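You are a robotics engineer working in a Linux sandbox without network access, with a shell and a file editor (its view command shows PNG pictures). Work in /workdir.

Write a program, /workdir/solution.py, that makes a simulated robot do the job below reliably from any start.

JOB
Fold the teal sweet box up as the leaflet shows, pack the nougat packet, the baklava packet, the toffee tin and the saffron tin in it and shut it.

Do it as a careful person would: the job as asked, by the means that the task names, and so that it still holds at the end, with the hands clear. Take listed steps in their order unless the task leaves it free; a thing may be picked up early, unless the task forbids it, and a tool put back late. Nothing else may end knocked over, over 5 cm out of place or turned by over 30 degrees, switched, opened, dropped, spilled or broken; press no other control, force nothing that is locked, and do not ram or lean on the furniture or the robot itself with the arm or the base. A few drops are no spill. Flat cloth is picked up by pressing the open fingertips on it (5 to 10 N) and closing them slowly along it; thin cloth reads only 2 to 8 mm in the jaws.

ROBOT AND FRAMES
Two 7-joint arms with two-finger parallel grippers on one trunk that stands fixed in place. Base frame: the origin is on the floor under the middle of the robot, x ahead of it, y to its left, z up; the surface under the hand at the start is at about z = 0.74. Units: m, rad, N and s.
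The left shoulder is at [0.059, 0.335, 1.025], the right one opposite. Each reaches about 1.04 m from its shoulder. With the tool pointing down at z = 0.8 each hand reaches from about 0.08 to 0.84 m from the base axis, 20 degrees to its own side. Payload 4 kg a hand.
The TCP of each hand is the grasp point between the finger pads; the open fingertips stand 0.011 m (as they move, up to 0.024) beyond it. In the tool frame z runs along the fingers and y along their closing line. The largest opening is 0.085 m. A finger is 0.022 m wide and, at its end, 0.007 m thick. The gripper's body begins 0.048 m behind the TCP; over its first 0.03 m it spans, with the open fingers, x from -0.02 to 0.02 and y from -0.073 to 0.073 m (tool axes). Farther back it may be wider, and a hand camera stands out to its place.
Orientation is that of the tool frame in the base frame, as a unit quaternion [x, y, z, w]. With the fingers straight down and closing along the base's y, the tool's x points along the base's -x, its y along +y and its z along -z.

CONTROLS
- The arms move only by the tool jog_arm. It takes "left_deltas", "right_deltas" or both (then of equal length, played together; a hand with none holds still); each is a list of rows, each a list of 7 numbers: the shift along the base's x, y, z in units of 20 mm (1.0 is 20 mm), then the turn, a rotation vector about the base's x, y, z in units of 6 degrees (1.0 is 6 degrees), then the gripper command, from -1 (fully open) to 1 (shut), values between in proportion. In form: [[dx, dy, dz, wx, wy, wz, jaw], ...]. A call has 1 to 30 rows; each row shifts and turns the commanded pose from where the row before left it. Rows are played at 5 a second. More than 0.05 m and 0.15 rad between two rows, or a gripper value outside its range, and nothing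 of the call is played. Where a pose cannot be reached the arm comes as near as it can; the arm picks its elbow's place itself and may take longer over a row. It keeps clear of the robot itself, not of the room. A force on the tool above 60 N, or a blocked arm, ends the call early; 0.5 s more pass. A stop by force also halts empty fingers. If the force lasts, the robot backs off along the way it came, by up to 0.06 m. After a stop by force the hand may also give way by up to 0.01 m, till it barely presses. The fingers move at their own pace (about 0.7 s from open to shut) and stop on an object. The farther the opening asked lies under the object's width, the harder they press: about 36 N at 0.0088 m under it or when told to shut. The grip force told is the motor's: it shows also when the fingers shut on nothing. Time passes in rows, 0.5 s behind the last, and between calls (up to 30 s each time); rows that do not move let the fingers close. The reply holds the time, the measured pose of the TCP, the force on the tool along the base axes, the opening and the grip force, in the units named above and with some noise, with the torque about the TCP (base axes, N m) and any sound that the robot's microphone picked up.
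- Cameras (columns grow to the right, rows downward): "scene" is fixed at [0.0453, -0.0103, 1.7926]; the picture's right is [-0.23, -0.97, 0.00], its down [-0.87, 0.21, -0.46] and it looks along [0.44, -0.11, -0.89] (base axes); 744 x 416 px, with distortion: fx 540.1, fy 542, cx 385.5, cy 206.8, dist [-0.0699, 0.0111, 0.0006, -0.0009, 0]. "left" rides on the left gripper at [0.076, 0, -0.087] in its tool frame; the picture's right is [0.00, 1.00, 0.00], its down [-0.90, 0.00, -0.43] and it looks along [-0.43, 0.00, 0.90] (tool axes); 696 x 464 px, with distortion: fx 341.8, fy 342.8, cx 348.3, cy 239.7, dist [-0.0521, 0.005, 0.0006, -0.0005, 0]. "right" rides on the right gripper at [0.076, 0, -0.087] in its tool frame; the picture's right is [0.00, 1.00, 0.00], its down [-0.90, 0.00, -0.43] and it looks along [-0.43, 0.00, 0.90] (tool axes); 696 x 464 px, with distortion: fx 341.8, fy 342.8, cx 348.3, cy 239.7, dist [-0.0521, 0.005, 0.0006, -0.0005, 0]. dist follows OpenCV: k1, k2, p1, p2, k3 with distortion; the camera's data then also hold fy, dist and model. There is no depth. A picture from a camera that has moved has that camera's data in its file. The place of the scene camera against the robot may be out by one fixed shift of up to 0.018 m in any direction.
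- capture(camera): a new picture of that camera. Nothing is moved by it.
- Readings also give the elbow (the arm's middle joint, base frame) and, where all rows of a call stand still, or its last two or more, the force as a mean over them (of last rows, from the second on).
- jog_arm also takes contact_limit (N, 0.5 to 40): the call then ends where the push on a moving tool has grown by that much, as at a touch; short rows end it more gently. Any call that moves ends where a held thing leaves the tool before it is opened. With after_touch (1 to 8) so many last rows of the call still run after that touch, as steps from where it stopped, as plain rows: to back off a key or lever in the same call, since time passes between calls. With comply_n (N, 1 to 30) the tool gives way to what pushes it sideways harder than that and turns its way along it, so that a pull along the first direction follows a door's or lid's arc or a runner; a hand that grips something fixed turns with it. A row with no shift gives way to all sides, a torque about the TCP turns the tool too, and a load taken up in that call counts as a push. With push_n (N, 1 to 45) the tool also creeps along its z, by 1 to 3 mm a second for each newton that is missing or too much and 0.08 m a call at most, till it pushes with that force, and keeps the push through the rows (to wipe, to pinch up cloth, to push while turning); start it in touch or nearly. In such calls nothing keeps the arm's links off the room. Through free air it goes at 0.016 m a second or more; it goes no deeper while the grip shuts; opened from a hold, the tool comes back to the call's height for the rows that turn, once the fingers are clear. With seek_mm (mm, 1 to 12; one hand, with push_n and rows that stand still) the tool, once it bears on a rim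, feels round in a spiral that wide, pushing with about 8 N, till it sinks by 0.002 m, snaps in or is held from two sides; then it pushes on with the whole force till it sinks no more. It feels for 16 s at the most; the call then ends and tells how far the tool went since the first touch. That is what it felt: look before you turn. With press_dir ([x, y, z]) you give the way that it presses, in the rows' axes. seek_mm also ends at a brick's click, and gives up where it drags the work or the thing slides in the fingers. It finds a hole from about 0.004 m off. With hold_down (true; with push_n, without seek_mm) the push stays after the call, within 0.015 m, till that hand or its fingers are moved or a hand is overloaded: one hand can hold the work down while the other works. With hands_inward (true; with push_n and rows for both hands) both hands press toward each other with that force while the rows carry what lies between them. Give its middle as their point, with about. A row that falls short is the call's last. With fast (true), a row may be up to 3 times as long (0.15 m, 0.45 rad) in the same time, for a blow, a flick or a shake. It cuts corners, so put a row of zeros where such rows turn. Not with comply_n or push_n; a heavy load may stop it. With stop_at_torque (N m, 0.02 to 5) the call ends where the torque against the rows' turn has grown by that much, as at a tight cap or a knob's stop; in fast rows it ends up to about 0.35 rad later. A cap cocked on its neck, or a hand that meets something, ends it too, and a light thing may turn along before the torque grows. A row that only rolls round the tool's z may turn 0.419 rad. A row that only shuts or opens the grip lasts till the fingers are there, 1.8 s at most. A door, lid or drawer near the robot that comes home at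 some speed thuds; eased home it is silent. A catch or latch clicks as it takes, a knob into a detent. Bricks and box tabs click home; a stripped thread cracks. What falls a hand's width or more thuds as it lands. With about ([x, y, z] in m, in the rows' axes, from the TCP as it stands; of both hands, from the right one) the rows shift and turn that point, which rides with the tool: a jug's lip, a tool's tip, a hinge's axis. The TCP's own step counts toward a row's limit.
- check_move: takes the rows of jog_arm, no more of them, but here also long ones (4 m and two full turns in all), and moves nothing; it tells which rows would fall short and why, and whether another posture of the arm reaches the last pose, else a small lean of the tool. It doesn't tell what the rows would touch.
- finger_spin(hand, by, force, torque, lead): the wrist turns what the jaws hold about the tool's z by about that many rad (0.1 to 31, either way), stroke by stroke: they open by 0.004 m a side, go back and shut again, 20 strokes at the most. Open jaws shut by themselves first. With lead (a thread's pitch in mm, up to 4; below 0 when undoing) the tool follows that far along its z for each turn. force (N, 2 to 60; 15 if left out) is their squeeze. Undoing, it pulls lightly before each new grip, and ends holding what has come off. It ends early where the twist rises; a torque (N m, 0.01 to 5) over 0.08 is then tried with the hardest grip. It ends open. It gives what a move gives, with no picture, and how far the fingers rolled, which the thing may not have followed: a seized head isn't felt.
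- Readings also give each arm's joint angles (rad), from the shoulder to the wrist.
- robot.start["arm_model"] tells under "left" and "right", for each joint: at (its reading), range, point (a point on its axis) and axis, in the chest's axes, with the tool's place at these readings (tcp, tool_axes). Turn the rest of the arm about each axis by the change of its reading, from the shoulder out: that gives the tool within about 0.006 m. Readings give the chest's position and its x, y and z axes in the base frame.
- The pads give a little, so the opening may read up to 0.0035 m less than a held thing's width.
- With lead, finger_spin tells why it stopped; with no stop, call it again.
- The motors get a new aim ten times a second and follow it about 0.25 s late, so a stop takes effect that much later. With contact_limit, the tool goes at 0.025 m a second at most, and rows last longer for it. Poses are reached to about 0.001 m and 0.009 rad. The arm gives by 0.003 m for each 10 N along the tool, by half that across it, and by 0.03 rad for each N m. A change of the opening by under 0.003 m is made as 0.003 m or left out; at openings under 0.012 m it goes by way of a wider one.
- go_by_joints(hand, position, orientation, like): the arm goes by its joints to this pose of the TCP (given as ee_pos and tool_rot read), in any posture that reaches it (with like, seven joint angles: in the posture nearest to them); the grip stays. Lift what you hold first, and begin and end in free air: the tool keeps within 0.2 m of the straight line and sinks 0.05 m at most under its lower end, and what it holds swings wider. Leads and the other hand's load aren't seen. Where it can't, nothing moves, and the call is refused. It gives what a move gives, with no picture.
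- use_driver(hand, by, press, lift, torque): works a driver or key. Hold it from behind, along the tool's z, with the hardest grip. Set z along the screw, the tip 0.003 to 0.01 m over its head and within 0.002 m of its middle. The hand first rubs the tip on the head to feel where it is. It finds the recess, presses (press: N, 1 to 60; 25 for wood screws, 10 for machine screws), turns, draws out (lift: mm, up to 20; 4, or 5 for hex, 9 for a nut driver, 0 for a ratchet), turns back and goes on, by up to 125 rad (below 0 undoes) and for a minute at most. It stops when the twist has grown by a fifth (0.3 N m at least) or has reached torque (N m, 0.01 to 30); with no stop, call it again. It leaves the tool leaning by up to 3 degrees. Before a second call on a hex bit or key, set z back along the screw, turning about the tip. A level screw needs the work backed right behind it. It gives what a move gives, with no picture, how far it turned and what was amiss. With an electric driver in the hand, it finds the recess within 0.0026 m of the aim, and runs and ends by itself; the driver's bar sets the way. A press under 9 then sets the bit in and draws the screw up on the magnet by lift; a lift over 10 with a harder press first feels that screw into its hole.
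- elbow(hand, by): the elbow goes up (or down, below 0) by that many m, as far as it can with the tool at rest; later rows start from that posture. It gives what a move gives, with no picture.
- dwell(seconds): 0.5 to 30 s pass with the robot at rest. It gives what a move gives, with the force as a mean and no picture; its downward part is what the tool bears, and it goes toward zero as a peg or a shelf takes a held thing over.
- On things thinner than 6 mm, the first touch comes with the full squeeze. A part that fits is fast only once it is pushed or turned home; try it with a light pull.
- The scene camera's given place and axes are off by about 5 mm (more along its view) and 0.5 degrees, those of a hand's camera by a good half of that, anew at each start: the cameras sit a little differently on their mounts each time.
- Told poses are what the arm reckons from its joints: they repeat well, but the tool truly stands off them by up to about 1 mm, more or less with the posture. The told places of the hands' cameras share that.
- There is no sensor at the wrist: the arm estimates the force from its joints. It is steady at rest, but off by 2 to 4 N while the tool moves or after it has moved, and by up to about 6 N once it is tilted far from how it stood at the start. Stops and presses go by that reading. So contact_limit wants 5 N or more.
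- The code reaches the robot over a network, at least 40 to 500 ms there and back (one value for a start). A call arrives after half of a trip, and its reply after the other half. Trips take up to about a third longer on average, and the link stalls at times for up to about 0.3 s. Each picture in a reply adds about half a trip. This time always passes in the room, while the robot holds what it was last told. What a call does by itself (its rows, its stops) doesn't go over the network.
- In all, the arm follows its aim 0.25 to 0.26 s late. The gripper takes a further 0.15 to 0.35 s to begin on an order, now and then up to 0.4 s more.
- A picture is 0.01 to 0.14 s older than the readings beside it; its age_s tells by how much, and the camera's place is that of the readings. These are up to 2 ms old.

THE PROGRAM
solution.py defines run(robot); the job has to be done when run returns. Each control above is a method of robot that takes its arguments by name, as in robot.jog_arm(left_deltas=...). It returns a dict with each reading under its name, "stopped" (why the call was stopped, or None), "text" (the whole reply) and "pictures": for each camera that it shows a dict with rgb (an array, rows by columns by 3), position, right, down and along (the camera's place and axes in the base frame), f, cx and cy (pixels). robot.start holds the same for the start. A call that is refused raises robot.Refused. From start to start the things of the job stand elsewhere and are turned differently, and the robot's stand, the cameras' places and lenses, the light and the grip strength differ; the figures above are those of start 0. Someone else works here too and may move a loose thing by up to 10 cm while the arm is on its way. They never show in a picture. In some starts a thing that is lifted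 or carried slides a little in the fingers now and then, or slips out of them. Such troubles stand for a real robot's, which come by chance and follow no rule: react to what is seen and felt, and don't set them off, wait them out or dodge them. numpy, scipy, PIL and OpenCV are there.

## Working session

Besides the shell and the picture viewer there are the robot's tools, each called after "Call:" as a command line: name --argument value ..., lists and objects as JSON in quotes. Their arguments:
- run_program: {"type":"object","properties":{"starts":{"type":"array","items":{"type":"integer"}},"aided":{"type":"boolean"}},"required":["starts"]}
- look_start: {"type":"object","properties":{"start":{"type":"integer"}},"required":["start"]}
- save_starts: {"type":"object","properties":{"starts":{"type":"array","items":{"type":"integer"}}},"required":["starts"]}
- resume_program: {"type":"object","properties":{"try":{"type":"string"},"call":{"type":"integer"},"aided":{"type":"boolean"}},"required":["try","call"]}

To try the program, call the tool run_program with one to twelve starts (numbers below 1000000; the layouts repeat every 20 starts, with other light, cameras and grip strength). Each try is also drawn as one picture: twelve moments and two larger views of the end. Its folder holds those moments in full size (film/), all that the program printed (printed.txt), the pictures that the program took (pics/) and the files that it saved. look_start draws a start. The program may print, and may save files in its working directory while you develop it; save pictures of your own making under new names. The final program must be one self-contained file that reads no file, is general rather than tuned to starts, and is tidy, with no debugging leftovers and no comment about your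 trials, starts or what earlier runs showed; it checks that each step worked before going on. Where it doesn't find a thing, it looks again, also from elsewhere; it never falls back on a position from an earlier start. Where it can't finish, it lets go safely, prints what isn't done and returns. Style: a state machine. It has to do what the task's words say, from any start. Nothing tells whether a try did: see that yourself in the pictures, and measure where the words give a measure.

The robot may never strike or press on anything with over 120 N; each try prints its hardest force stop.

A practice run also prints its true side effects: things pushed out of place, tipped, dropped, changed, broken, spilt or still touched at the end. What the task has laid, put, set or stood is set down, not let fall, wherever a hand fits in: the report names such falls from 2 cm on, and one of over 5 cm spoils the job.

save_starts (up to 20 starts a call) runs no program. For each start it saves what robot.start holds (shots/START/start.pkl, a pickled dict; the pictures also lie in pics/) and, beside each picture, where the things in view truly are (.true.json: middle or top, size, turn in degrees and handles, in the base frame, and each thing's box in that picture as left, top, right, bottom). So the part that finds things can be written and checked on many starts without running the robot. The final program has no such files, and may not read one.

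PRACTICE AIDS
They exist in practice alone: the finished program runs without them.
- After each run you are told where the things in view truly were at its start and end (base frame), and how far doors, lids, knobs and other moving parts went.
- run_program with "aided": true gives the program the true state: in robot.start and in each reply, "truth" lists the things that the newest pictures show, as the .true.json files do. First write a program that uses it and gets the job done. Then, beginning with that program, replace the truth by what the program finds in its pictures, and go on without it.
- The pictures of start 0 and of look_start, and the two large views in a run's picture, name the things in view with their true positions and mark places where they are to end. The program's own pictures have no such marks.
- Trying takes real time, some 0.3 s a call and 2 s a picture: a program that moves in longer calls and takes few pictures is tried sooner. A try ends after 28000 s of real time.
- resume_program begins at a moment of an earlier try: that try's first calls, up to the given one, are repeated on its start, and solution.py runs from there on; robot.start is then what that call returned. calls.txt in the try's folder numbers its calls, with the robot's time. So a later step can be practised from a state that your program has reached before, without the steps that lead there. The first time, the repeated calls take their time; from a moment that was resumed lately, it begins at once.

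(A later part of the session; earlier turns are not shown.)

```bash
cd /workdir/dev; cat f/a_base.py f/b_arms.py
```

```text
"""Folds the teal sweet box, packs the four sweets in it and shuts it.

Lengths are in mm and angles in degrees. The box frame has its origin under the
middle of the box's base: u points away from the robot, v toward the box's front
wall (the robot's left) and w up. A hand's pose is the array
[u, v, w, spin, lean_u, lean_v, gap] and refers to the tip of the shut fingers.
"""
import re

import cv2
import numpy as np
from scipy.spatial.transform import Rotation

L, R = HANDS = ("left", "right")
SIGN = {L: 1, R: -1}
SHOULDER = {L: np.array([59.0, 335, 1025]), R: np.array([59.0, -335, 1025])}
USUAL_POSTURE = [0, 0.5, -0.5, 1.45, 0.3, 1.35, 2.4]   # joint angles (rad), with the elbow up
UP = np.array([0, 0, 1.0])
DOWN = np.diag([-1.0, 1.0, -1.0])
TIP = 24.5      # from the TCP to the tip of the shut fingers
WRIST = 334     # from that tip to the wrist
CARD = 3.0      # thickness of the card
KEEP = np.nan   # leaves a value of a pose as it is


def sind(a):
    return np.sin(np.radians(a))


def cosd(a):
    return np.cos(np.radians(a))


def turn(rotvec):
    return cv2.Rodrigues(np.radians(np.array(rotvec, float)))[0]


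def at(u=KEEP, v=KEEP, w=KEEP, spin=KEEP, lean=(KEEP, KEEP), gap=KEEP):
    return np.array([u, v, w, spin, *lean, gap], float)


def shift(u=0, v=0, w=0, gap=0):
    return at(u, v, w, 0, (0, 0), gap)


STILL = at()


def attitude(pose):
    return turn([-pose[5], pose[4], 0]) @ turn([0, 0, pose[3]]) @ DOWN


class Frame:
    """A level frame, given by its place and its turn in the base frame."""

    def __init__(self, x, y, z, yaw):
        self.origin, self.yaw, self.axes = np.array([x, y, z], float), yaw, turn([0, 0, yaw])

    def point(self, p):
        return np.asarray(p, float) @ self.axes.T + self.origin

    def local(self, p):
        return (np.asarray(p, float) - self.origin) @ self.axes

    def to_base(self, q):
        return at(*self.point(q[:3]), q[3] + self.yaw, self.axes[:2, :2] @ q[4:6], q[6])

    def from_base(self, q):
        return at(*self.local(q[:3]), q[3] - self.yaw, q[4:6] @ self.axes[:2, :2], q[6])


class Setback(Exception):
    """A step that didn't work out; resume names the state to go on with, if not the same."""

    def __init__(self, why, resume=None):
        super().__init__(why)
        self.resume = resume


# --------------------------------------------------------------- moving the arms

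class Arms:
    """Moves both hands through poses of the box frame."""

    def __init__(self, robot):
        self.robot, self.readings = robot, robot.start
        self.frame = Frame(0, 0, 0, 0)
        self.clicks = 0
        self.carried = None   # the hand that holds a sweet, and where it took it
        self.aims = {}
        for hand in HANDS:
            self.take_over(hand)

    def take_over(self, hand):
        """Aims the hand at where it is; its last joint tells which way round it has turned."""
        spin = SIGN[hand] * np.degrees(2.5 - self.readings[hand + "_joint angles"][6])
        self.aims[hand] = at(spin=spin, gap=min(self.gap(hand), 85))
        self.sync(hand)

    def call(self, control, **arguments):
        try:
            self.readings = control(**arguments)
        except self.robot.Refused as refusal:
            raise Setback(f"the robot refused: {refusal}")
        self.clicks += self.readings["text"].count("click")

    def measured(self, hand):
        """The hand's pose in the base frame."""
        axes = Rotation.from_quat(self.readings[hand + "_tool_rot"]).as_matrix()
        back = -axes[:, 2]
        aside = np.hypot(*back[:2])
        lean = back[:2] / max(aside, 1e-9) * np.degrees(np.arctan2(aside, back[2]))
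        spun = turn([-lean[1], lean[0], 0]).T @ axes @ DOWN
        spin = np.degrees(np.arctan2(spun[1, 0], spun[0, 0]))
        spin += 360 * np.round((self.aims[hand][3] - spin) / 360)
        tip = np.array(self.readings[hand + "_ee_pos"]) * 1000 - TIP * back
        return at(*tip, spin, lean, self.readings[hand + "_finger_gap"] * 1000)

    def sync(self, hand):
        self.aims[hand][:6] = self.measured(hand)[:6]

    def pose(self, hand):
        return self.frame.from_base(self.measured(hand))

    def aim(self, hand):
        return self.frame.from_base(self.aims[hand])

    def give(self, hand):
        """How far a load holds the tip off its aim."""
        return self.pose(hand)[:3] - self.aim(hand)[:3]

    def gap(self, hand):
        return self.readings[hand + "_finger_gap"] * 1000

    @staticmethod
    def row(start, end):
        before, after = attitude(start), attitude(end)
        travel = end[:3] - start[:3] - TIP * (after - before)[:, 2]
        rotation = np.degrees(Rotation.from_matrix(after @ before.T).as_rotvec())
        return [float(x) for x in (*(travel / 20), *(rotation / 6), np.clip(1 - end[6] / 42.5, -1, 1))]

    def spread(self, ways, step, swing, jaw):
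        """The hands' poses row by row; step, swing and jaw limit a row's shift, turn and change of gap."""
        poses = {hand: [self.aim(hand)] for hand in ways}
        for i in range(max(map(len, ways.values()))):
            goals, rows = {}, 1
            for hand, way in ways.items():
                goal = way[i] if i < len(way) else STILL
                goals[hand] = np.where(np.isnan(goal), poses[hand][-1], goal)
                change = goals[hand] - poses[hand][-1]
                spin, tilt = abs(change[3]), np.hypot(*change[4:6])
                need = max((np.linalg.norm(change[:3]) + 0.43 * tilt) / step,
                           (np.hypot(spin, tilt) + 0.4 * min(spin, tilt)) / swing, abs(change[6]) / jaw)
                rows = max(rows, int(np.ceil(need - 1e-6)))
            for hand, goal in goals.items():
                poses[hand] += list(np.linspace(poses[hand][-1], goal, rows + 1)[1:])
        return poses

    def move(self, left=(), right=(), step=44, swing=8, jaw=99, **options):
        """Plays the hands' waypoints in step with each other."""
        poses = self.spread({hand: way for hand, way in zip(HANDS, (left, right)) if len(way)}, step, swing, jaw)
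        for i in range(0, max(map(len, poses.values())) - 1, 30):
            parts = {hand: [self.frame.to_base(pose) for pose in way[i:i + 31]] for hand, way in poses.items()}
            deltas = {hand + "_deltas": list(map(self.row, part, part[1:])) for hand, part in parts.items()}
            self.call(self.robot.jog_arm, **deltas, **options)
            self.aims.update({hand: part[-1] for hand, part in parts.items()})
            stopped, aims = self.readings["stopped"], {hand: self.aim(hand) for hand in HANDS}
            if not stopped and "out of reach" not in self.readings["text"]:
                continue
            for hand in HANDS if stopped else poses:
                self.sync(hand)
            if stopped and "contact_limit" in options:
                return
            let_go = re.search(r"row (\d+).*held thing left", stopped or "")
            if let_go and not self.carried:
                # Shut fingers that only push a panel count as holding it, so the rest is played on.
                rest = {hand: poses.get(hand, [])[i + max(int(let_go[1]), 1):] or [aims[hand]] for hand in HANDS}
                return self.move(**rest, step=step, swing=swing, **options)
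            raise Setback(stopped or "a pose is out of reach")

    def go(self, hand, *way, **options):
        self.move(**{hand: way}, **options)

    def untwist(self, hand):
        """A shoulder or wrist that stands the other way round soon meets a joint's end: brings the arm out of that."""
        joints = self.readings[hand + "_joint angles"]
        if max(abs(joints[0]), abs(joints[4])) > 1.5:
            self.call(self.robot.go_by_joints, hand=hand, position=list(self.readings[hand + "_ee_pos"]),
                      orientation=list(self.readings[hand + "_tool_rot"]), like=USUAL_POSTURE)
            self.take_over(hand)

    def raise_elbows(self, *hands):
        """With the elbows up, the arms keep clear of each other over the box."""
        for hand in hands:
            self.call(self.robot.elbow, hand=hand, by=0.3)
            self.sync(hand)

    def stretch(self, hand, pose):
        """The distance from the shoulder to the wrist at that pose."""
        pose = self.frame.to_base(at(*pose[:3], 0, pose[4:6], 0))
        return np.linalg.norm(pose[:3] - WRIST * attitude(pose)[:, 2] - SHOULDER[hand])

    def reachable(self, hand, pose, least=300, most_lean=0):
        """The pose, leant toward or away from the robot as far as its reach asks."""
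        pose = pose.copy()
        while self.stretch(hand, pose) > 720 and pose[4] > -40:
            pose[4] -= 1
        while self.stretch(hand, pose) < least and pose[4] < most_lean:
            pose[4] += 1
        return pose

    def leant_aside(self, hand, pose, most_lean):
        """The pose, leant toward the hand's own side as far as its reach asks."""
        pose = pose.copy()
        while self.stretch(hand, pose) > 712 and SIGN[hand] * pose[5] < most_lean:
            pose[5] += SIGN[hand]
        return pose

    def compliance(self, hand, pose):
        """How many mm the tip gives for each N on it."""
        dx, dy = (self.frame.point(pose[:3]) - SHOULDER[hand])[:2] / 1000
        return np.array([[0.58, 0, 0.5 * dx], [0, 0.58, 0.4 * dy], [0.5 * dx, 0.4 * dy, 0.3 + dx * dx + dy * dy]])

    def loaded(self, hand, pose, force):
        """The aim that leaves the tip at pose under this force on it."""
        return pose - shift(*self.compliance(hand, pose) @ force)


def jaws(u, v, w, spin, lean, gap):
    """The pose that has the open fingertips on either side of (u, v, w)."""
    pose = at(u, v, w, spin, lean, gap)
    pose[:3] += attitude(pose)[:, 2] * (57.1 - np.sqrt(57.1 ** 2 - max(gap / 2 - 4.9, 0) ** 2))
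    return pose


def standing(u, v, floor, spin, lean, gap):
    """The jaws about (u, v), with their lowest corner just off the floor."""
    x, y, _ = np.abs(attitude(at(spin=spin, lean=lean))[2])
    return jaws(u, v, floor + 2.5 + 11 * x + (gap / 2 + 7) * y, spin, lean, gap)


def room(pose, points):
    """How near the fingers, the body or the camera of a hand that comes down to that pose get to the points."""
    x, y, z = ((points - pose[:3]) @ attitude(pose)).T
    parts = ((0, 11, pose[6] / 2 + 5, 5, 0), (0, 25, 0, 73, 60), (60, 55, 0, 40, 75))
    gaps = [(abs(x - mid_x) - half_x, abs(abs(y) - mid_y) - half_y, z + back)
            for mid_x, half_x, mid_y, half_y, back in parts]
    return np.linalg.norm(np.maximum(gaps, 0), axis=1).min()


class Hold:
    """A shut hand that presses the box on the mat, leaning away from the other hand."""

    def __init__(self, arms, hand, u, v, lean=24, force=32, height=CARD):
        self.arms, self.hand = arms, hand
        self.pose = arms.reachable(hand, at(u, v, 0, SIGN[hand] * 270, (-8, SIGN[hand] * lean), 0), 480, 8)
        self.pose[2] = height + 11 * sind(lean) + 6 * abs(sind(self.pose[4]))
        self.force = min(force, 25 / arms.compliance(hand, self.pose)[2, 2])

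    def above(self, w):
        return self.pose + shift(w=w)

    def against(self, push=(0, 0)):
        return self.arms.loaded(self.hand, self.pose, np.array([*push, self.force]))


class Edge:
    """Poses of a fingertip that works on the free edge of a panel, length from its crease."""

    def __init__(self, arms, hand, crease, out, length, spin, half=11, overhang=1):
        self.arms, self.hand, self.length, self.spin = arms, hand, length, spin
        self.out, self.crease = np.array([*out, 0], float), np.array([*crease, 0], float)
        landing = self.crease + self.out * (length + half + 6)
        self.lean = arms.reachable(hand, at(*landing, spin, -self.out[:2] * overhang))[4:6]
        tilt = -np.dot(self.lean, out)
        self.half = half * cosd(tilt) + CARD * np.tan(np.radians(tilt))
        self.crease[2] = half * sind(tilt)

    def at(self, distance, w, gap=0):
        """The finger with its leading face that far outside the crease."""
        return at(*(self.crease + self.out * (distance + self.half) + UP * w), self.spin, self.lean, gap)

    def arc(self, angle, push, down=0):
        """The finger pushing along the panel at that angle, so that friction carries the edge."""
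        along, across = self.out * cosd(angle) + UP * sind(angle), UP * cosd(angle) - self.out * sind(angle)
        pose = self.at(self.length * cosd(angle), self.length * sind(angle))
        return self.arms.loaded(self.hand, pose, push * along - min(2, angle / 6) * across + down * UP)

    def rocked(self, pose, twist, roll):
        """The pose with the fingers a little apart, twisted so that one of them bears, and rolled along the edge."""
        change = at(*(self.out * 19 * abs(sind(twist)) + UP * roll / 3), twist, np.cross(UP, self.out)[:2] * roll, 24)
        return pose + change
```

```bash
cd /workdir/dev; cat f/h.py; cat ck.py; cat mkf.sh
```

```text
# ===== dev harness
import pickle, time, sys
_log = open('log.txt', 'w'); _looks = open('looks.pkl', 'wb')
def print(*a): _log.write(' '.join(str(x) for x in a) + '\n'); _log.flush()
I = lambda a, n=0: ",".join(f"{x:.{n}f}" for x in np.round(a, n) + 0.0)
TN = {n: "teal sweet box " + n.replace("far", "left").replace("near", "right").replace("wing", "lid wing").replace("flap", "lid flap") for n in ANGLE}
SH = {n: "".join(w[0] for w in n.split()).replace("f", "F", n.startswith("far")) if n != "flap" else "fl" for n in ANGLE}
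PIV = {"": (0, 0), "inner wall": (0, 170), "wall top": (0, 143.1), "front wall": (0, 115.8), "lid": (0, -226.2), "back wall": (0, -116), "lid flap": (0, -332.1),
       "left lid wing": (110.5, -229.5), "right lid wing": (-110.5, -229.5), "left front ear": (120.5, 117.3), "right front ear": (-120.5, 117.3),
       "left side": (120.9, 0), "right side": (-120.9, 0), "left back ear": (120.3, -115.5), "right back ear": (-120.3, -115.5)}
class Spy:
    def __init__(s, robot):
        s.r, s.start, s.Refused, s.truth, s.shown, s.fresh, s.n = robot, robot.start, robot.Refused, {}, {}, {}, 0
        s.note(robot.start)
    def note(s, r):
        s.clock = r.get("clock", getattr(s, "clock", 0))
        if "clock" in r: s.last = r
        for t in r.get("truth") or []: s.truth[t["name"]] = t; s.fresh[t["name"]] = s.clock
        extra = [e for e in r["text"].split("\n") if e and not e.startswith(("clock", "left_", "right_", "chest", "stop", "left joints", "right joints", "hardest", "elbow", "picture", "truth"))]
        extra = [e for e in extra if not e.endswith("as far as the arm can: row 1")]
        if extra and s.n and "clock" in r: print("   NOTE", " / ".join(extra)[:300])
        if r.get("stopped"): print("   STOP", r["stopped"][:110])
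    def __getattr__(s, name):
        def call(**kw):
            r = getattr(s.r, name)(**kw); s.n += 1; s.note(r)
            if name == "capture":
                pickle.dump(("capture", s.n, kw["camera"], {k: v for k, v in {**s.last, **r}.items() if k not in ("pictures", "text")}), _looks); _looks.flush()
            return r
        return call
    def frame(s):
        a, b = [], []
        for k, uv in PIV.items():
            t = s.truth.get(("teal sweet box " + k).strip())
            if t and s.fresh[t["name"]] > s.clock - 1.5 and abs(t["centre"][2] - 0.7455) < 0.0012: a.append(uv); b.append(np.array(t["centre"][:2]) * 1000)
        t = s.truth.get("teal sweet box")
        if not t: return None
        if len(a) < 3: return np.array([t["centre"][0] * 1000, t["centre"][1] * 1000, 743.6, t["yaw"] % 360 - 180])
        a, b = np.array(a), np.array(b); ac, bc = a - a.mean(0), b - b.mean(0)
        th = np.degrees(np.arctan2((ac[:, 0] * bc[:, 1] - ac[:, 1] * bc[:, 0]).sum(), (ac * bc).sum()))
        return np.array([*(b.mean(0) - turn([0, 0, th])[:2, :2] @ a.mean(0)), 743.6, th])
    def angles(s):
        now = {SH[n]: round(s.truth[t]["now"]) for n, t in TN.items() if t in s.truth}
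        out = " ".join(f"{k}={v}" for k, v in now.items() if abs(v - s.shown.get(k, 0)) > 1)
        s.shown.update({k: v for k, v in now.items() if abs(v - s.shown.get(k, 0)) > 1})
        return out
_move = Arms.move
def move(self, left=(), right=(), **kw):
    try: _move(self, left, right, **kw)
    finally:
        s = self.robot; r = self.readings; f = sys._getframe(1)
        if f.f_code.co_name == "go": f = f.f_back
        print(f" {s.n} t{r['clock']:.0f} {f.f_code.co_name[:9]}", *[f"{h[0]} {I(self.pose(h)[:3])} d{I(self.give(h))} F{I(np.array(r[h + '_ft_force']) @ self.frame.axes)}" + (f" g{self.gap(h):.1f}/{r[h + '_gripper_force']:.0f}" if self.gap(h) > 0.5 else "") for h, w in zip(HANDS, (left, right)) if len(w)], s.angles())
Arms.move = move
_follow, _fit = Box.follow, Box.fit
def fit(self, *a): q = _fit(self, *a); self.quality += q; return q
Box.fit = fit
def follow(self, views, expected):
    s = JOB.robot; t0 = time.process_time()
    pickle.dump(("follow", s.n, [v.name for v in views], self.state.copy(), self.covariance.copy(), dict(self.firm), expected, s.frame(), {n: s.truth[t]["now"] for n, t in TN.items() if t in s.truth}), _looks); _looks.flush()
    self.quality = []; ok = _follow(self, views, expected); tf = s.frame()
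    off = "" if tf is None else " ".join(f"{SH[n]}:{self[n]:.0f}/{s.truth[t]['now']:.0f}" for n, t in TN.items() if t in s.truth and (n in expected or abs(self[n] - s.truth[t]["now"]) > 7))
    print(f"  LOOK {s.n} ok={ok} q{self.quality} cpu{time.process_time() - t0:.2f}", "at " + I(self.state[:4]), "" if tf is None else "err " + I(self.state[:4] - tf, 1), off if tf is not None else " ".join(f"{SH[n]}:{self[n]:.0f}" for n in expected))
    return ok
Box.follow = follow
_find, _cand = Sweet.find, Sweet.candidates
def cand(self, *a): self.debug = _cand(self, *a); return self.debug
Sweet.candidates = cand
def find(self, views, middle, half, floor, *a):
    s = JOB.robot
    pickle.dump(("find", s.n, [v.name for v in views], self.name, np.array(middle), half, floor, JOB.box.state.copy(), dict(JOB.balances), s.truth.get(self.name)), _looks); _looks.flush()
    ok = _find(self, views, middle, half, floor, *a); t = s.truth.get(self.name)
    def err(p):
        if not t: return I(p)
        e = p[[0, 1, 3]] - [*(np.array(t["centre"][:2]) * 1000), t["yaw"]]; e[2] = 0 if self.round else (e[2] + 90) % 180 - 90; return "e" + I(e)
    print(f"  FIND {s.n} {self.name[:3]} {bool(ok)}", *[("*" if p is self.place else "") + f"{err(p)} f{f:.2f} m{m:.2f}" for p, f, m in self.debug], "" if not t else f"true {I(JOB.box.frame.local(np.array(t['centre']) * 1000))} y{t['yaw']} t{t.get('tilt')}")
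    return ok
Sweet.find = find
_match = Sweet.match
def match(self, views, spot, *a):
    p, f = _match(self, views, spot, *a); t = JOB.robot.truth.get(self.name)
    if a: print(f"  HELD {self.name[:3]} seen {I(p[:3] - spot, 1)} f{f:.2f}", "" if not t else f"true {I(np.array(t['centre']) * 1000 + self.size[2] / 2 * UP - spot, 1)} t{t.get('tilt')}")
    return p, f
Sweet.match = match
def traced(name):
    f = getattr(Job, name)
    def g(self):
        print(f"== {name} call {self.robot.n} t{self.robot.clock:.0f}")
        return NEXT.get(name, lambda j, n: n)(self, f(self))
    setattr(Job, name, g)
for _n in Job.STEPS: traced(_n)
NEXT = {}
def begin(job): pass
def run(robot):
    global JOB
    JOB = Job(Spy(robot)); begin(JOB)
    try: JOB.run()
    except Exception:
        import traceback; print(traceback.format_exc())
"""ck.py RUN CALL STATE PACKED -> f/r.py, a begin() for resume_program."""
from rp import *
d,n,state,packed=sys.argv[1],int(sys.argv[2]),sys.argv[3],int(sys.argv[4])
r=Run(d); e=next(e for e in r.ev if e[0]=='follow' and e[1]>n); f=next(e for e in r.ev if e[0]=='find'); first=next(e for e in r.ev if e[0]=='follow')
open('f/r.py','w').write(f'''
def begin(job):
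    b = job.box; b.state = np.array({e[3].tolist()}); b.covariance = np.diag({np.diag(e[4]).tolist()}); b.firm = {e[5]}
    job.state = "{state}"; job.arms.frame = b.frame; job.home = Frame(*{first[3][:4].tolist()})
    job.balances = {{k: np.array(v, np.float32) for k, v in { {k:v.tolist() for k,v in f[8].items()} }.items()}}
    for s in job.sweets[:{packed}]:
        job.unpacked.remove(s); s.place = np.array([*b.frame.point([*s.slot, CARD + s.size[2]]), b.frame.yaw + 90])
    print("spins", [job.arms.aim(h)[3] for h in HANDS])
''')
#!/bin/bash
cd /workdir/dev/f; cat a_base.py b_arms.py c_box.py d_sweets.py e_job.py "$@" > /workdir/solution.py
```

```bash
cd /workdir/dev; sed -n 1,130p f/c_box.py
```

```text
# ---------------------------------------------------------------- seeing the box

def mirrored(half):
    return half + [(-u, v) for u, v in reversed(half)]


def blank():
    """The panels of the flat blank: name -> (parent, point on the crease, way out, outline)."""
    panels = {
        "base": (None, (0, 0), (0, 1), mirrored([(96.5, -91.8), (96.5, 91.5)])),
        "front wall": ("base", (0, 91.5), (0, 1), mirrored([(97, 91.5), (97, 139.7)])),
        "wall top": ("front wall", (0, 139.7), (0, 1), mirrored([(94, 139.7), (94, 146.3)])),
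        "inner wall": ("wall top", (0, 146.3), (0, 1), mirrored(
            [(93, 146.3), (91, 193.5), (69, 193.5), (67, 197), (37, 197), (35, 193.5)])),
        "back wall": ("base", (0, -91.8), (0, -1), mirrored([(96.5, -139.7), (96.5, -91.8)])),
        "lid": ("back wall", (0, -139.7), (0, -1), mirrored([(92, -312.7), (92, -139.7)])),
        "flap": ("lid", (0, -312.7), (0, -1), mirrored([(75.5, -352), (87, -312.7)])),
    }
    for end, s in (("near", -1), ("far", 1)):
        def side(*outline):
            return [(s * u, v) for u, v in outline[::s]]
        panels[end + " side"] = ("base", (s * 96.5, 0), (s, 0), side(
            (96.5, -88), (143.8, -88), (143.8, 88), (96.5, 88)))
        panels[end + " front ear"] = (end + " side", (0, 88), (0, 1), side(
            (99, 88), (142, 88), (142, 129), (132, 149), (99, 149)))
        panels[end + " back ear"] = (end + " side", (0, -88), (0, -1), side(
            (99.7, -142.7), (132, -142.7), (142, -123), (142, -88), (99.7, -88)))
        panels[end + " wing"] = ("lid", (s * 92, 0), (s, 0), side(
            (92, -305.6), (132, -290), (132, -189), (124, -173), (116, -161), (107, -151), (99, -146.3), (92, -145)))
    return panels


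PANELS = blank()
NAMES = list(PANELS)
ANGLE = {name: 3 + i for i, name in enumerate(NAMES) if i}
MOUNT = {name: slice(18 + 6 * i, 24 + 6 * i) for i, name in enumerate(("scene", L, R))}


def lineage(name):
    return [name] + lineage(PANELS[name][0]) if PANELS[name][0] else []


MOVED_BY = np.array([[joint in lineage(name) for joint in ANGLE] for name in NAMES])


class View:
    """A picture with its camera, and what is teal, not teal or hidden by the robot in it."""

    def __init__(self, name, picture, limbs):
        self.name, self.rgb = name, np.asarray(picture["rgb"], np.float32)
        self.told = np.array(picture["position"]) * 1000, np.array([picture[k] for k in ("right", "down", "along")])
        self.focal = np.array([picture["f"], picture.get("fy", picture["f"])])
        self.centre = np.array([picture["cx"], picture["cy"]])
        self.dist = picture.get("dist", [0] * 5)
        self.mount(np.zeros(6))
        self.balance = np.ones(3, np.float32)
        red, green, blue = cv2.split(cv2.GaussianBlur(self.rgb, (0, 0), 0.8))
        bright = cv2.max(red, cv2.max(green, blue))
        self.chroma = (green + blue) / 2 - red
        self.tealness = (cv2.min(green, blue) - red) / (bright + 15)
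        self.hidden = np.zeros(red.shape, np.uint8)
        pixels, depths = self.project(limbs[:, :3])
        for pixel, depth, radius in zip(pixels, depths, limbs[:, 3]):
            if depth > radius + 5 and np.abs(pixel).max() < 1500:
                cv2.circle(self.hidden, (int(pixel[0]), int(pixel[1])), int(self.focal[0] * radius / depth), 1, -1)
        unknown = (self.hidden > 0) | (bright < 40)
        self.vote = np.where(unknown, 0, np.where(self.tealness > 0.2, 1, -1)).astype(np.float32)

    def mount(self, error):
        place, axes = self.told
        self.place, self.axes = place + error[:3] @ axes, turn(error[3:]).T @ axes

    def project(self, points):
        """Pixels and depths of points of the base frame."""
        seen = (points - self.place) @ self.axes.T
        depth = seen[..., 2]
        x, y = np.moveaxis(seen[..., :2] / np.maximum(depth, 15)[..., None], -1, 0)
        k1, k2, p1, p2, k3 = self.dist
        r2 = np.minimum(x * x + y * y, 2.5)
        gain = 1 + r2 * (k1 + r2 * (k2 + r2 * k3))
        bent = [x * gain + 2 * p1 * x * y + p2 * (r2 + 2 * x * x), y * gain + p1 * (r2 + 2 * y * y) + 2 * p2 * x * y]
        return np.stack(bent, -1) * self.focal + self.centre, depth

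    @staticmethod
    def sample(image, pixels, outside=0):
        return cv2.remap(image, pixels.astype(np.float32), None, cv2.INTER_LINEAR, borderValue=(outside,) * 3)

    def plan(self, image, middle, half, step):
        """The image as seen from above, on the level rectangle of those half widths about middle."""
        x, y = np.meshgrid(*(np.arange(-h, h + step / 2, step) for h in half * np.ones(2)), indexing="ij")
        pixels, depth = self.project(np.stack([x, y, 0 * x], -1) + middle)
        return self.sample(image, np.where(depth[..., None] > 30, pixels, -9))


class Shape:
    """The box at one state: where its panels and creases are in the base frame."""

    def __init__(self, state):
        frame = Frame(*state[:4])
        self.placing, self.creases = {None: (frame.axes, frame.origin)}, []
        for name, (parent, crease, out, _) in PANELS.items():
            axes, origin = self.placing[parent]
            if parent:
                crease, axis = np.array([*crease, CARD / 2]), np.array([out[1], -out[0], 0])
                self.creases.append((axes @ crease + origin, axes @ axis))
                fold = turn(axis * state[ANGLE[name]])
                axes, origin = axes @ fold, axes @ (crease - fold @ crease) + origin
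            self.placing[name] = axes, origin

    def faces(self, view):
        """The rim points of the face that each panel turns to the camera, with their ways out and panels."""
        points, outward = [], []
        for name in NAMES:
            axes, origin = self.placing[name]
            inside = (view.place - origin) @ axes[:, 2] > CARD / 2
            points.append(RIMS[name][0] @ axes[:, :2].T + origin + inside * CARD * axes[:, 2])
            outward.append(RIMS[name][1] @ axes[:, :2].T)
        return np.vstack(points), np.vstack(outward)

    def silhouette(self, view, points=None):
        pixels, depth = view.project(self.faces(view)[0] if points is None else points)
        image = np.zeros(view.vote.shape, np.uint8)
        fixed = np.round(np.clip(pixels, -3000, 3000) * 8).astype(np.int32)
        for part in RIM_PARTS:
            cv2.fillPoly(image, [fixed[part]], 1, shift=3)
        return image


def rim(outline, step=7):
```

```bash
cd /workdir/dev; cat rp.py; ls ../runs/058_start127/pics | tail -90 | grep png | tr '\n' ' '; cat ../runs/058_start127/pics/246_left.json | head -c 900; ls ../runs/058_start127; sed -n 1,12p ../runs/058_start127/printed.txt; grep -n "def limbs" -A22 f/c_box.py
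```

```text
"""Replay of a run's looks: rp.load(dir) -> (captures by harness call number, events)."""
import pickle, json, glob, os, numpy as np, cv2, time, sys
for f in ('a_base','c_box','d_sweets'): exec(open(f'/workdir/dev/f/{f}.py').read())
from mont import mont
np.set_printoptions(suppress=True, linewidth=200, precision=1)
class Run:
    def __init__(s, d):
        s.d = d = '/workdir/runs/' + d; s.ev = []; s.cap = {}
        pics = sorted(p for p in glob.glob(d + '/pics/*.png') if not os.path.basename(p).startswith('000'))
        if not glob.glob(d + '/pics/000*') and pics: pics = [p for p in pics if os.path.basename(p)[:3] != os.path.basename(pics[0])[:3]]
        with open(d + '/looks.pkl', 'rb') as f:
            while True:
                try: e = pickle.load(f)
                except EOFError: break
                if e[0] == 'capture':
                    p = pics[len(s.cap)]; assert e[2] in p; s.cap[e[1]] = (p, e[2], e[3])
                elif e[1]: s.ev.append(e)
    def img(s, n): return cv2.imread(s.cap[n][0])
    def view(s, n, state=None, balances={}):
        p, cam, r = s.cap[n]; pic = json.load(open(p[:-4] + '.json')); pic['rgb'] = cv2.imread(p)[..., ::-1]
        v = View(cam, pic, limbs(r, cam)); v.readings = r
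        if state is not None: v.mount(state[MOUNT[cam]])
        v.balance = balances.get(cam, v.balance); return v
    def views(s, n, cams, state=None, balances={}):
        return [s.view(max(k for k in s.cap if k <= n and s.cap[k][1] == c), state, balances) for c in cams]
if __name__ == '__main__':
    ims = []; R_ = {}
    for a in sys.argv[3:]:
        d, ns = a.split(':'); r = Run(d)
        ims += [r.img(int(n)) for n in ns.split(',')]
    mont(ims, int(sys.argv[1]), '/workdir/tmp/m.png', int(sys.argv[2]))
424_scene.png 425_left.png 429_scene.png 430_left.png 434_scene.png 435_left.png 442_scene.png 443_left.png 444_right.png 446_scene.png 447_left.png 448_right.png 450_left.png 452_left.png 459_scene.png 460_left.png 461_right.png 463_scene.png 464_left.png 465_right.png 467_left.png 469_left.png 476_scene.png 477_left.png 481_scene.png 482_left.png 486_scene.png 487_left.png 494_scene.png 495_left.png 496_right.png 498_scene.png 499_left.png 500_right.png 502_left.png 504_left.png 511_scene.png 512_left.png 516_scene.png 517_left.png 521_scene.png 522_left.png 529_scene.png 530_left.png 531_right.png {"position": [0.6846, 0.1411, 1.011], "right": [0.9991, -0.0425, 0.0008], "down": [-0.0358, -0.83, 0.5567], "along": [-0.023, -0.5562, -0.8308], "f": 341.8, "cx": 348.3, "cy": 239.7, "fy": 342.8, "dist": [-0.0521, 0.005, 0.0006, -0.0005, 0], "model": "radial", "age_s": 0.083}calls.txt
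film
film.png
pics
printed.txt
solution.py
Setback in packing the sweets: stopped in row 7 (left hand): the held thing left the tool; the commanded pose is now the measured one
Setback in packing the sweets: stopped in row 8 (left hand): the held thing left the tool; the commanded pose is now the measured one
Setback in packing the sweets: the nougat packet isn't where it was seen
Setback in packing the sweets: the nougat packet isn't where it was seen
Setback in packing the sweets: the nougat packet isn't where it was seen
Setback in packing the sweets: the nougat packet isn't where it was seen
Setback in packing the sweets: the nougat packet isn't where it was seen
Setback in packing the sweets: the nougat packet isn't where it was seen
Setback in packing the sweets: the toffee tin doesn't go into its place
Setback in packing the sweets: stopped in row 4 (left hand): the held thing left the tool; the commanded pose is now the measured one
Setback in packing the sweets: the toffee tin doesn't go into its place
Setback in packing the sweets: the toffee tin doesn't go into its place
332:def limbs(readings, own=None):
333-    """Balls (x, y, z, radius) that cover the robot's arms and hands."""
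334-    balls = []
335-    for hand in HANDS:
336-        axes = Rotation.from_quat(readings[hand + "_tool_rot"]).as_matrix()
337-        tcp, elbow = (np.array(readings[hand + key]) * 1000 for key in ("_ee_pos", "_elbow"))
338-        half = readings[hand + "_finger_gap"] * 500
339-
340-        def tool(x, y, z, radius):
341-            return [*(tcp + axes @ (x, y, z)), radius]
342-        chains = [[tool(0, s * (half + 3), 16, 14), tool(0, s * (half + 12), -22, 20), tool(0, s * 56, -55, 24)]
343-                  for s in (-1, 1)]
344-        chains.append([tool(0, 0, -52, 34), tool(0, 0, -85, 50)])
345-        if hand != own:
346-            chains.append([tool(0, 0, -110, 55), tool(0, 0, TIP - WRIST, 72), [*elbow, 78], [*SHOULDER[hand], 75]])
347-            chains.append([tool(80, 0, -100, 36), tool(70, 0, -165, 48)])
348-        for chain in chains:
349-            balls += [np.linspace(a, b, 10) for a, b in zip(chain, chain[1:])]
350-    return np.vstack(balls)
```

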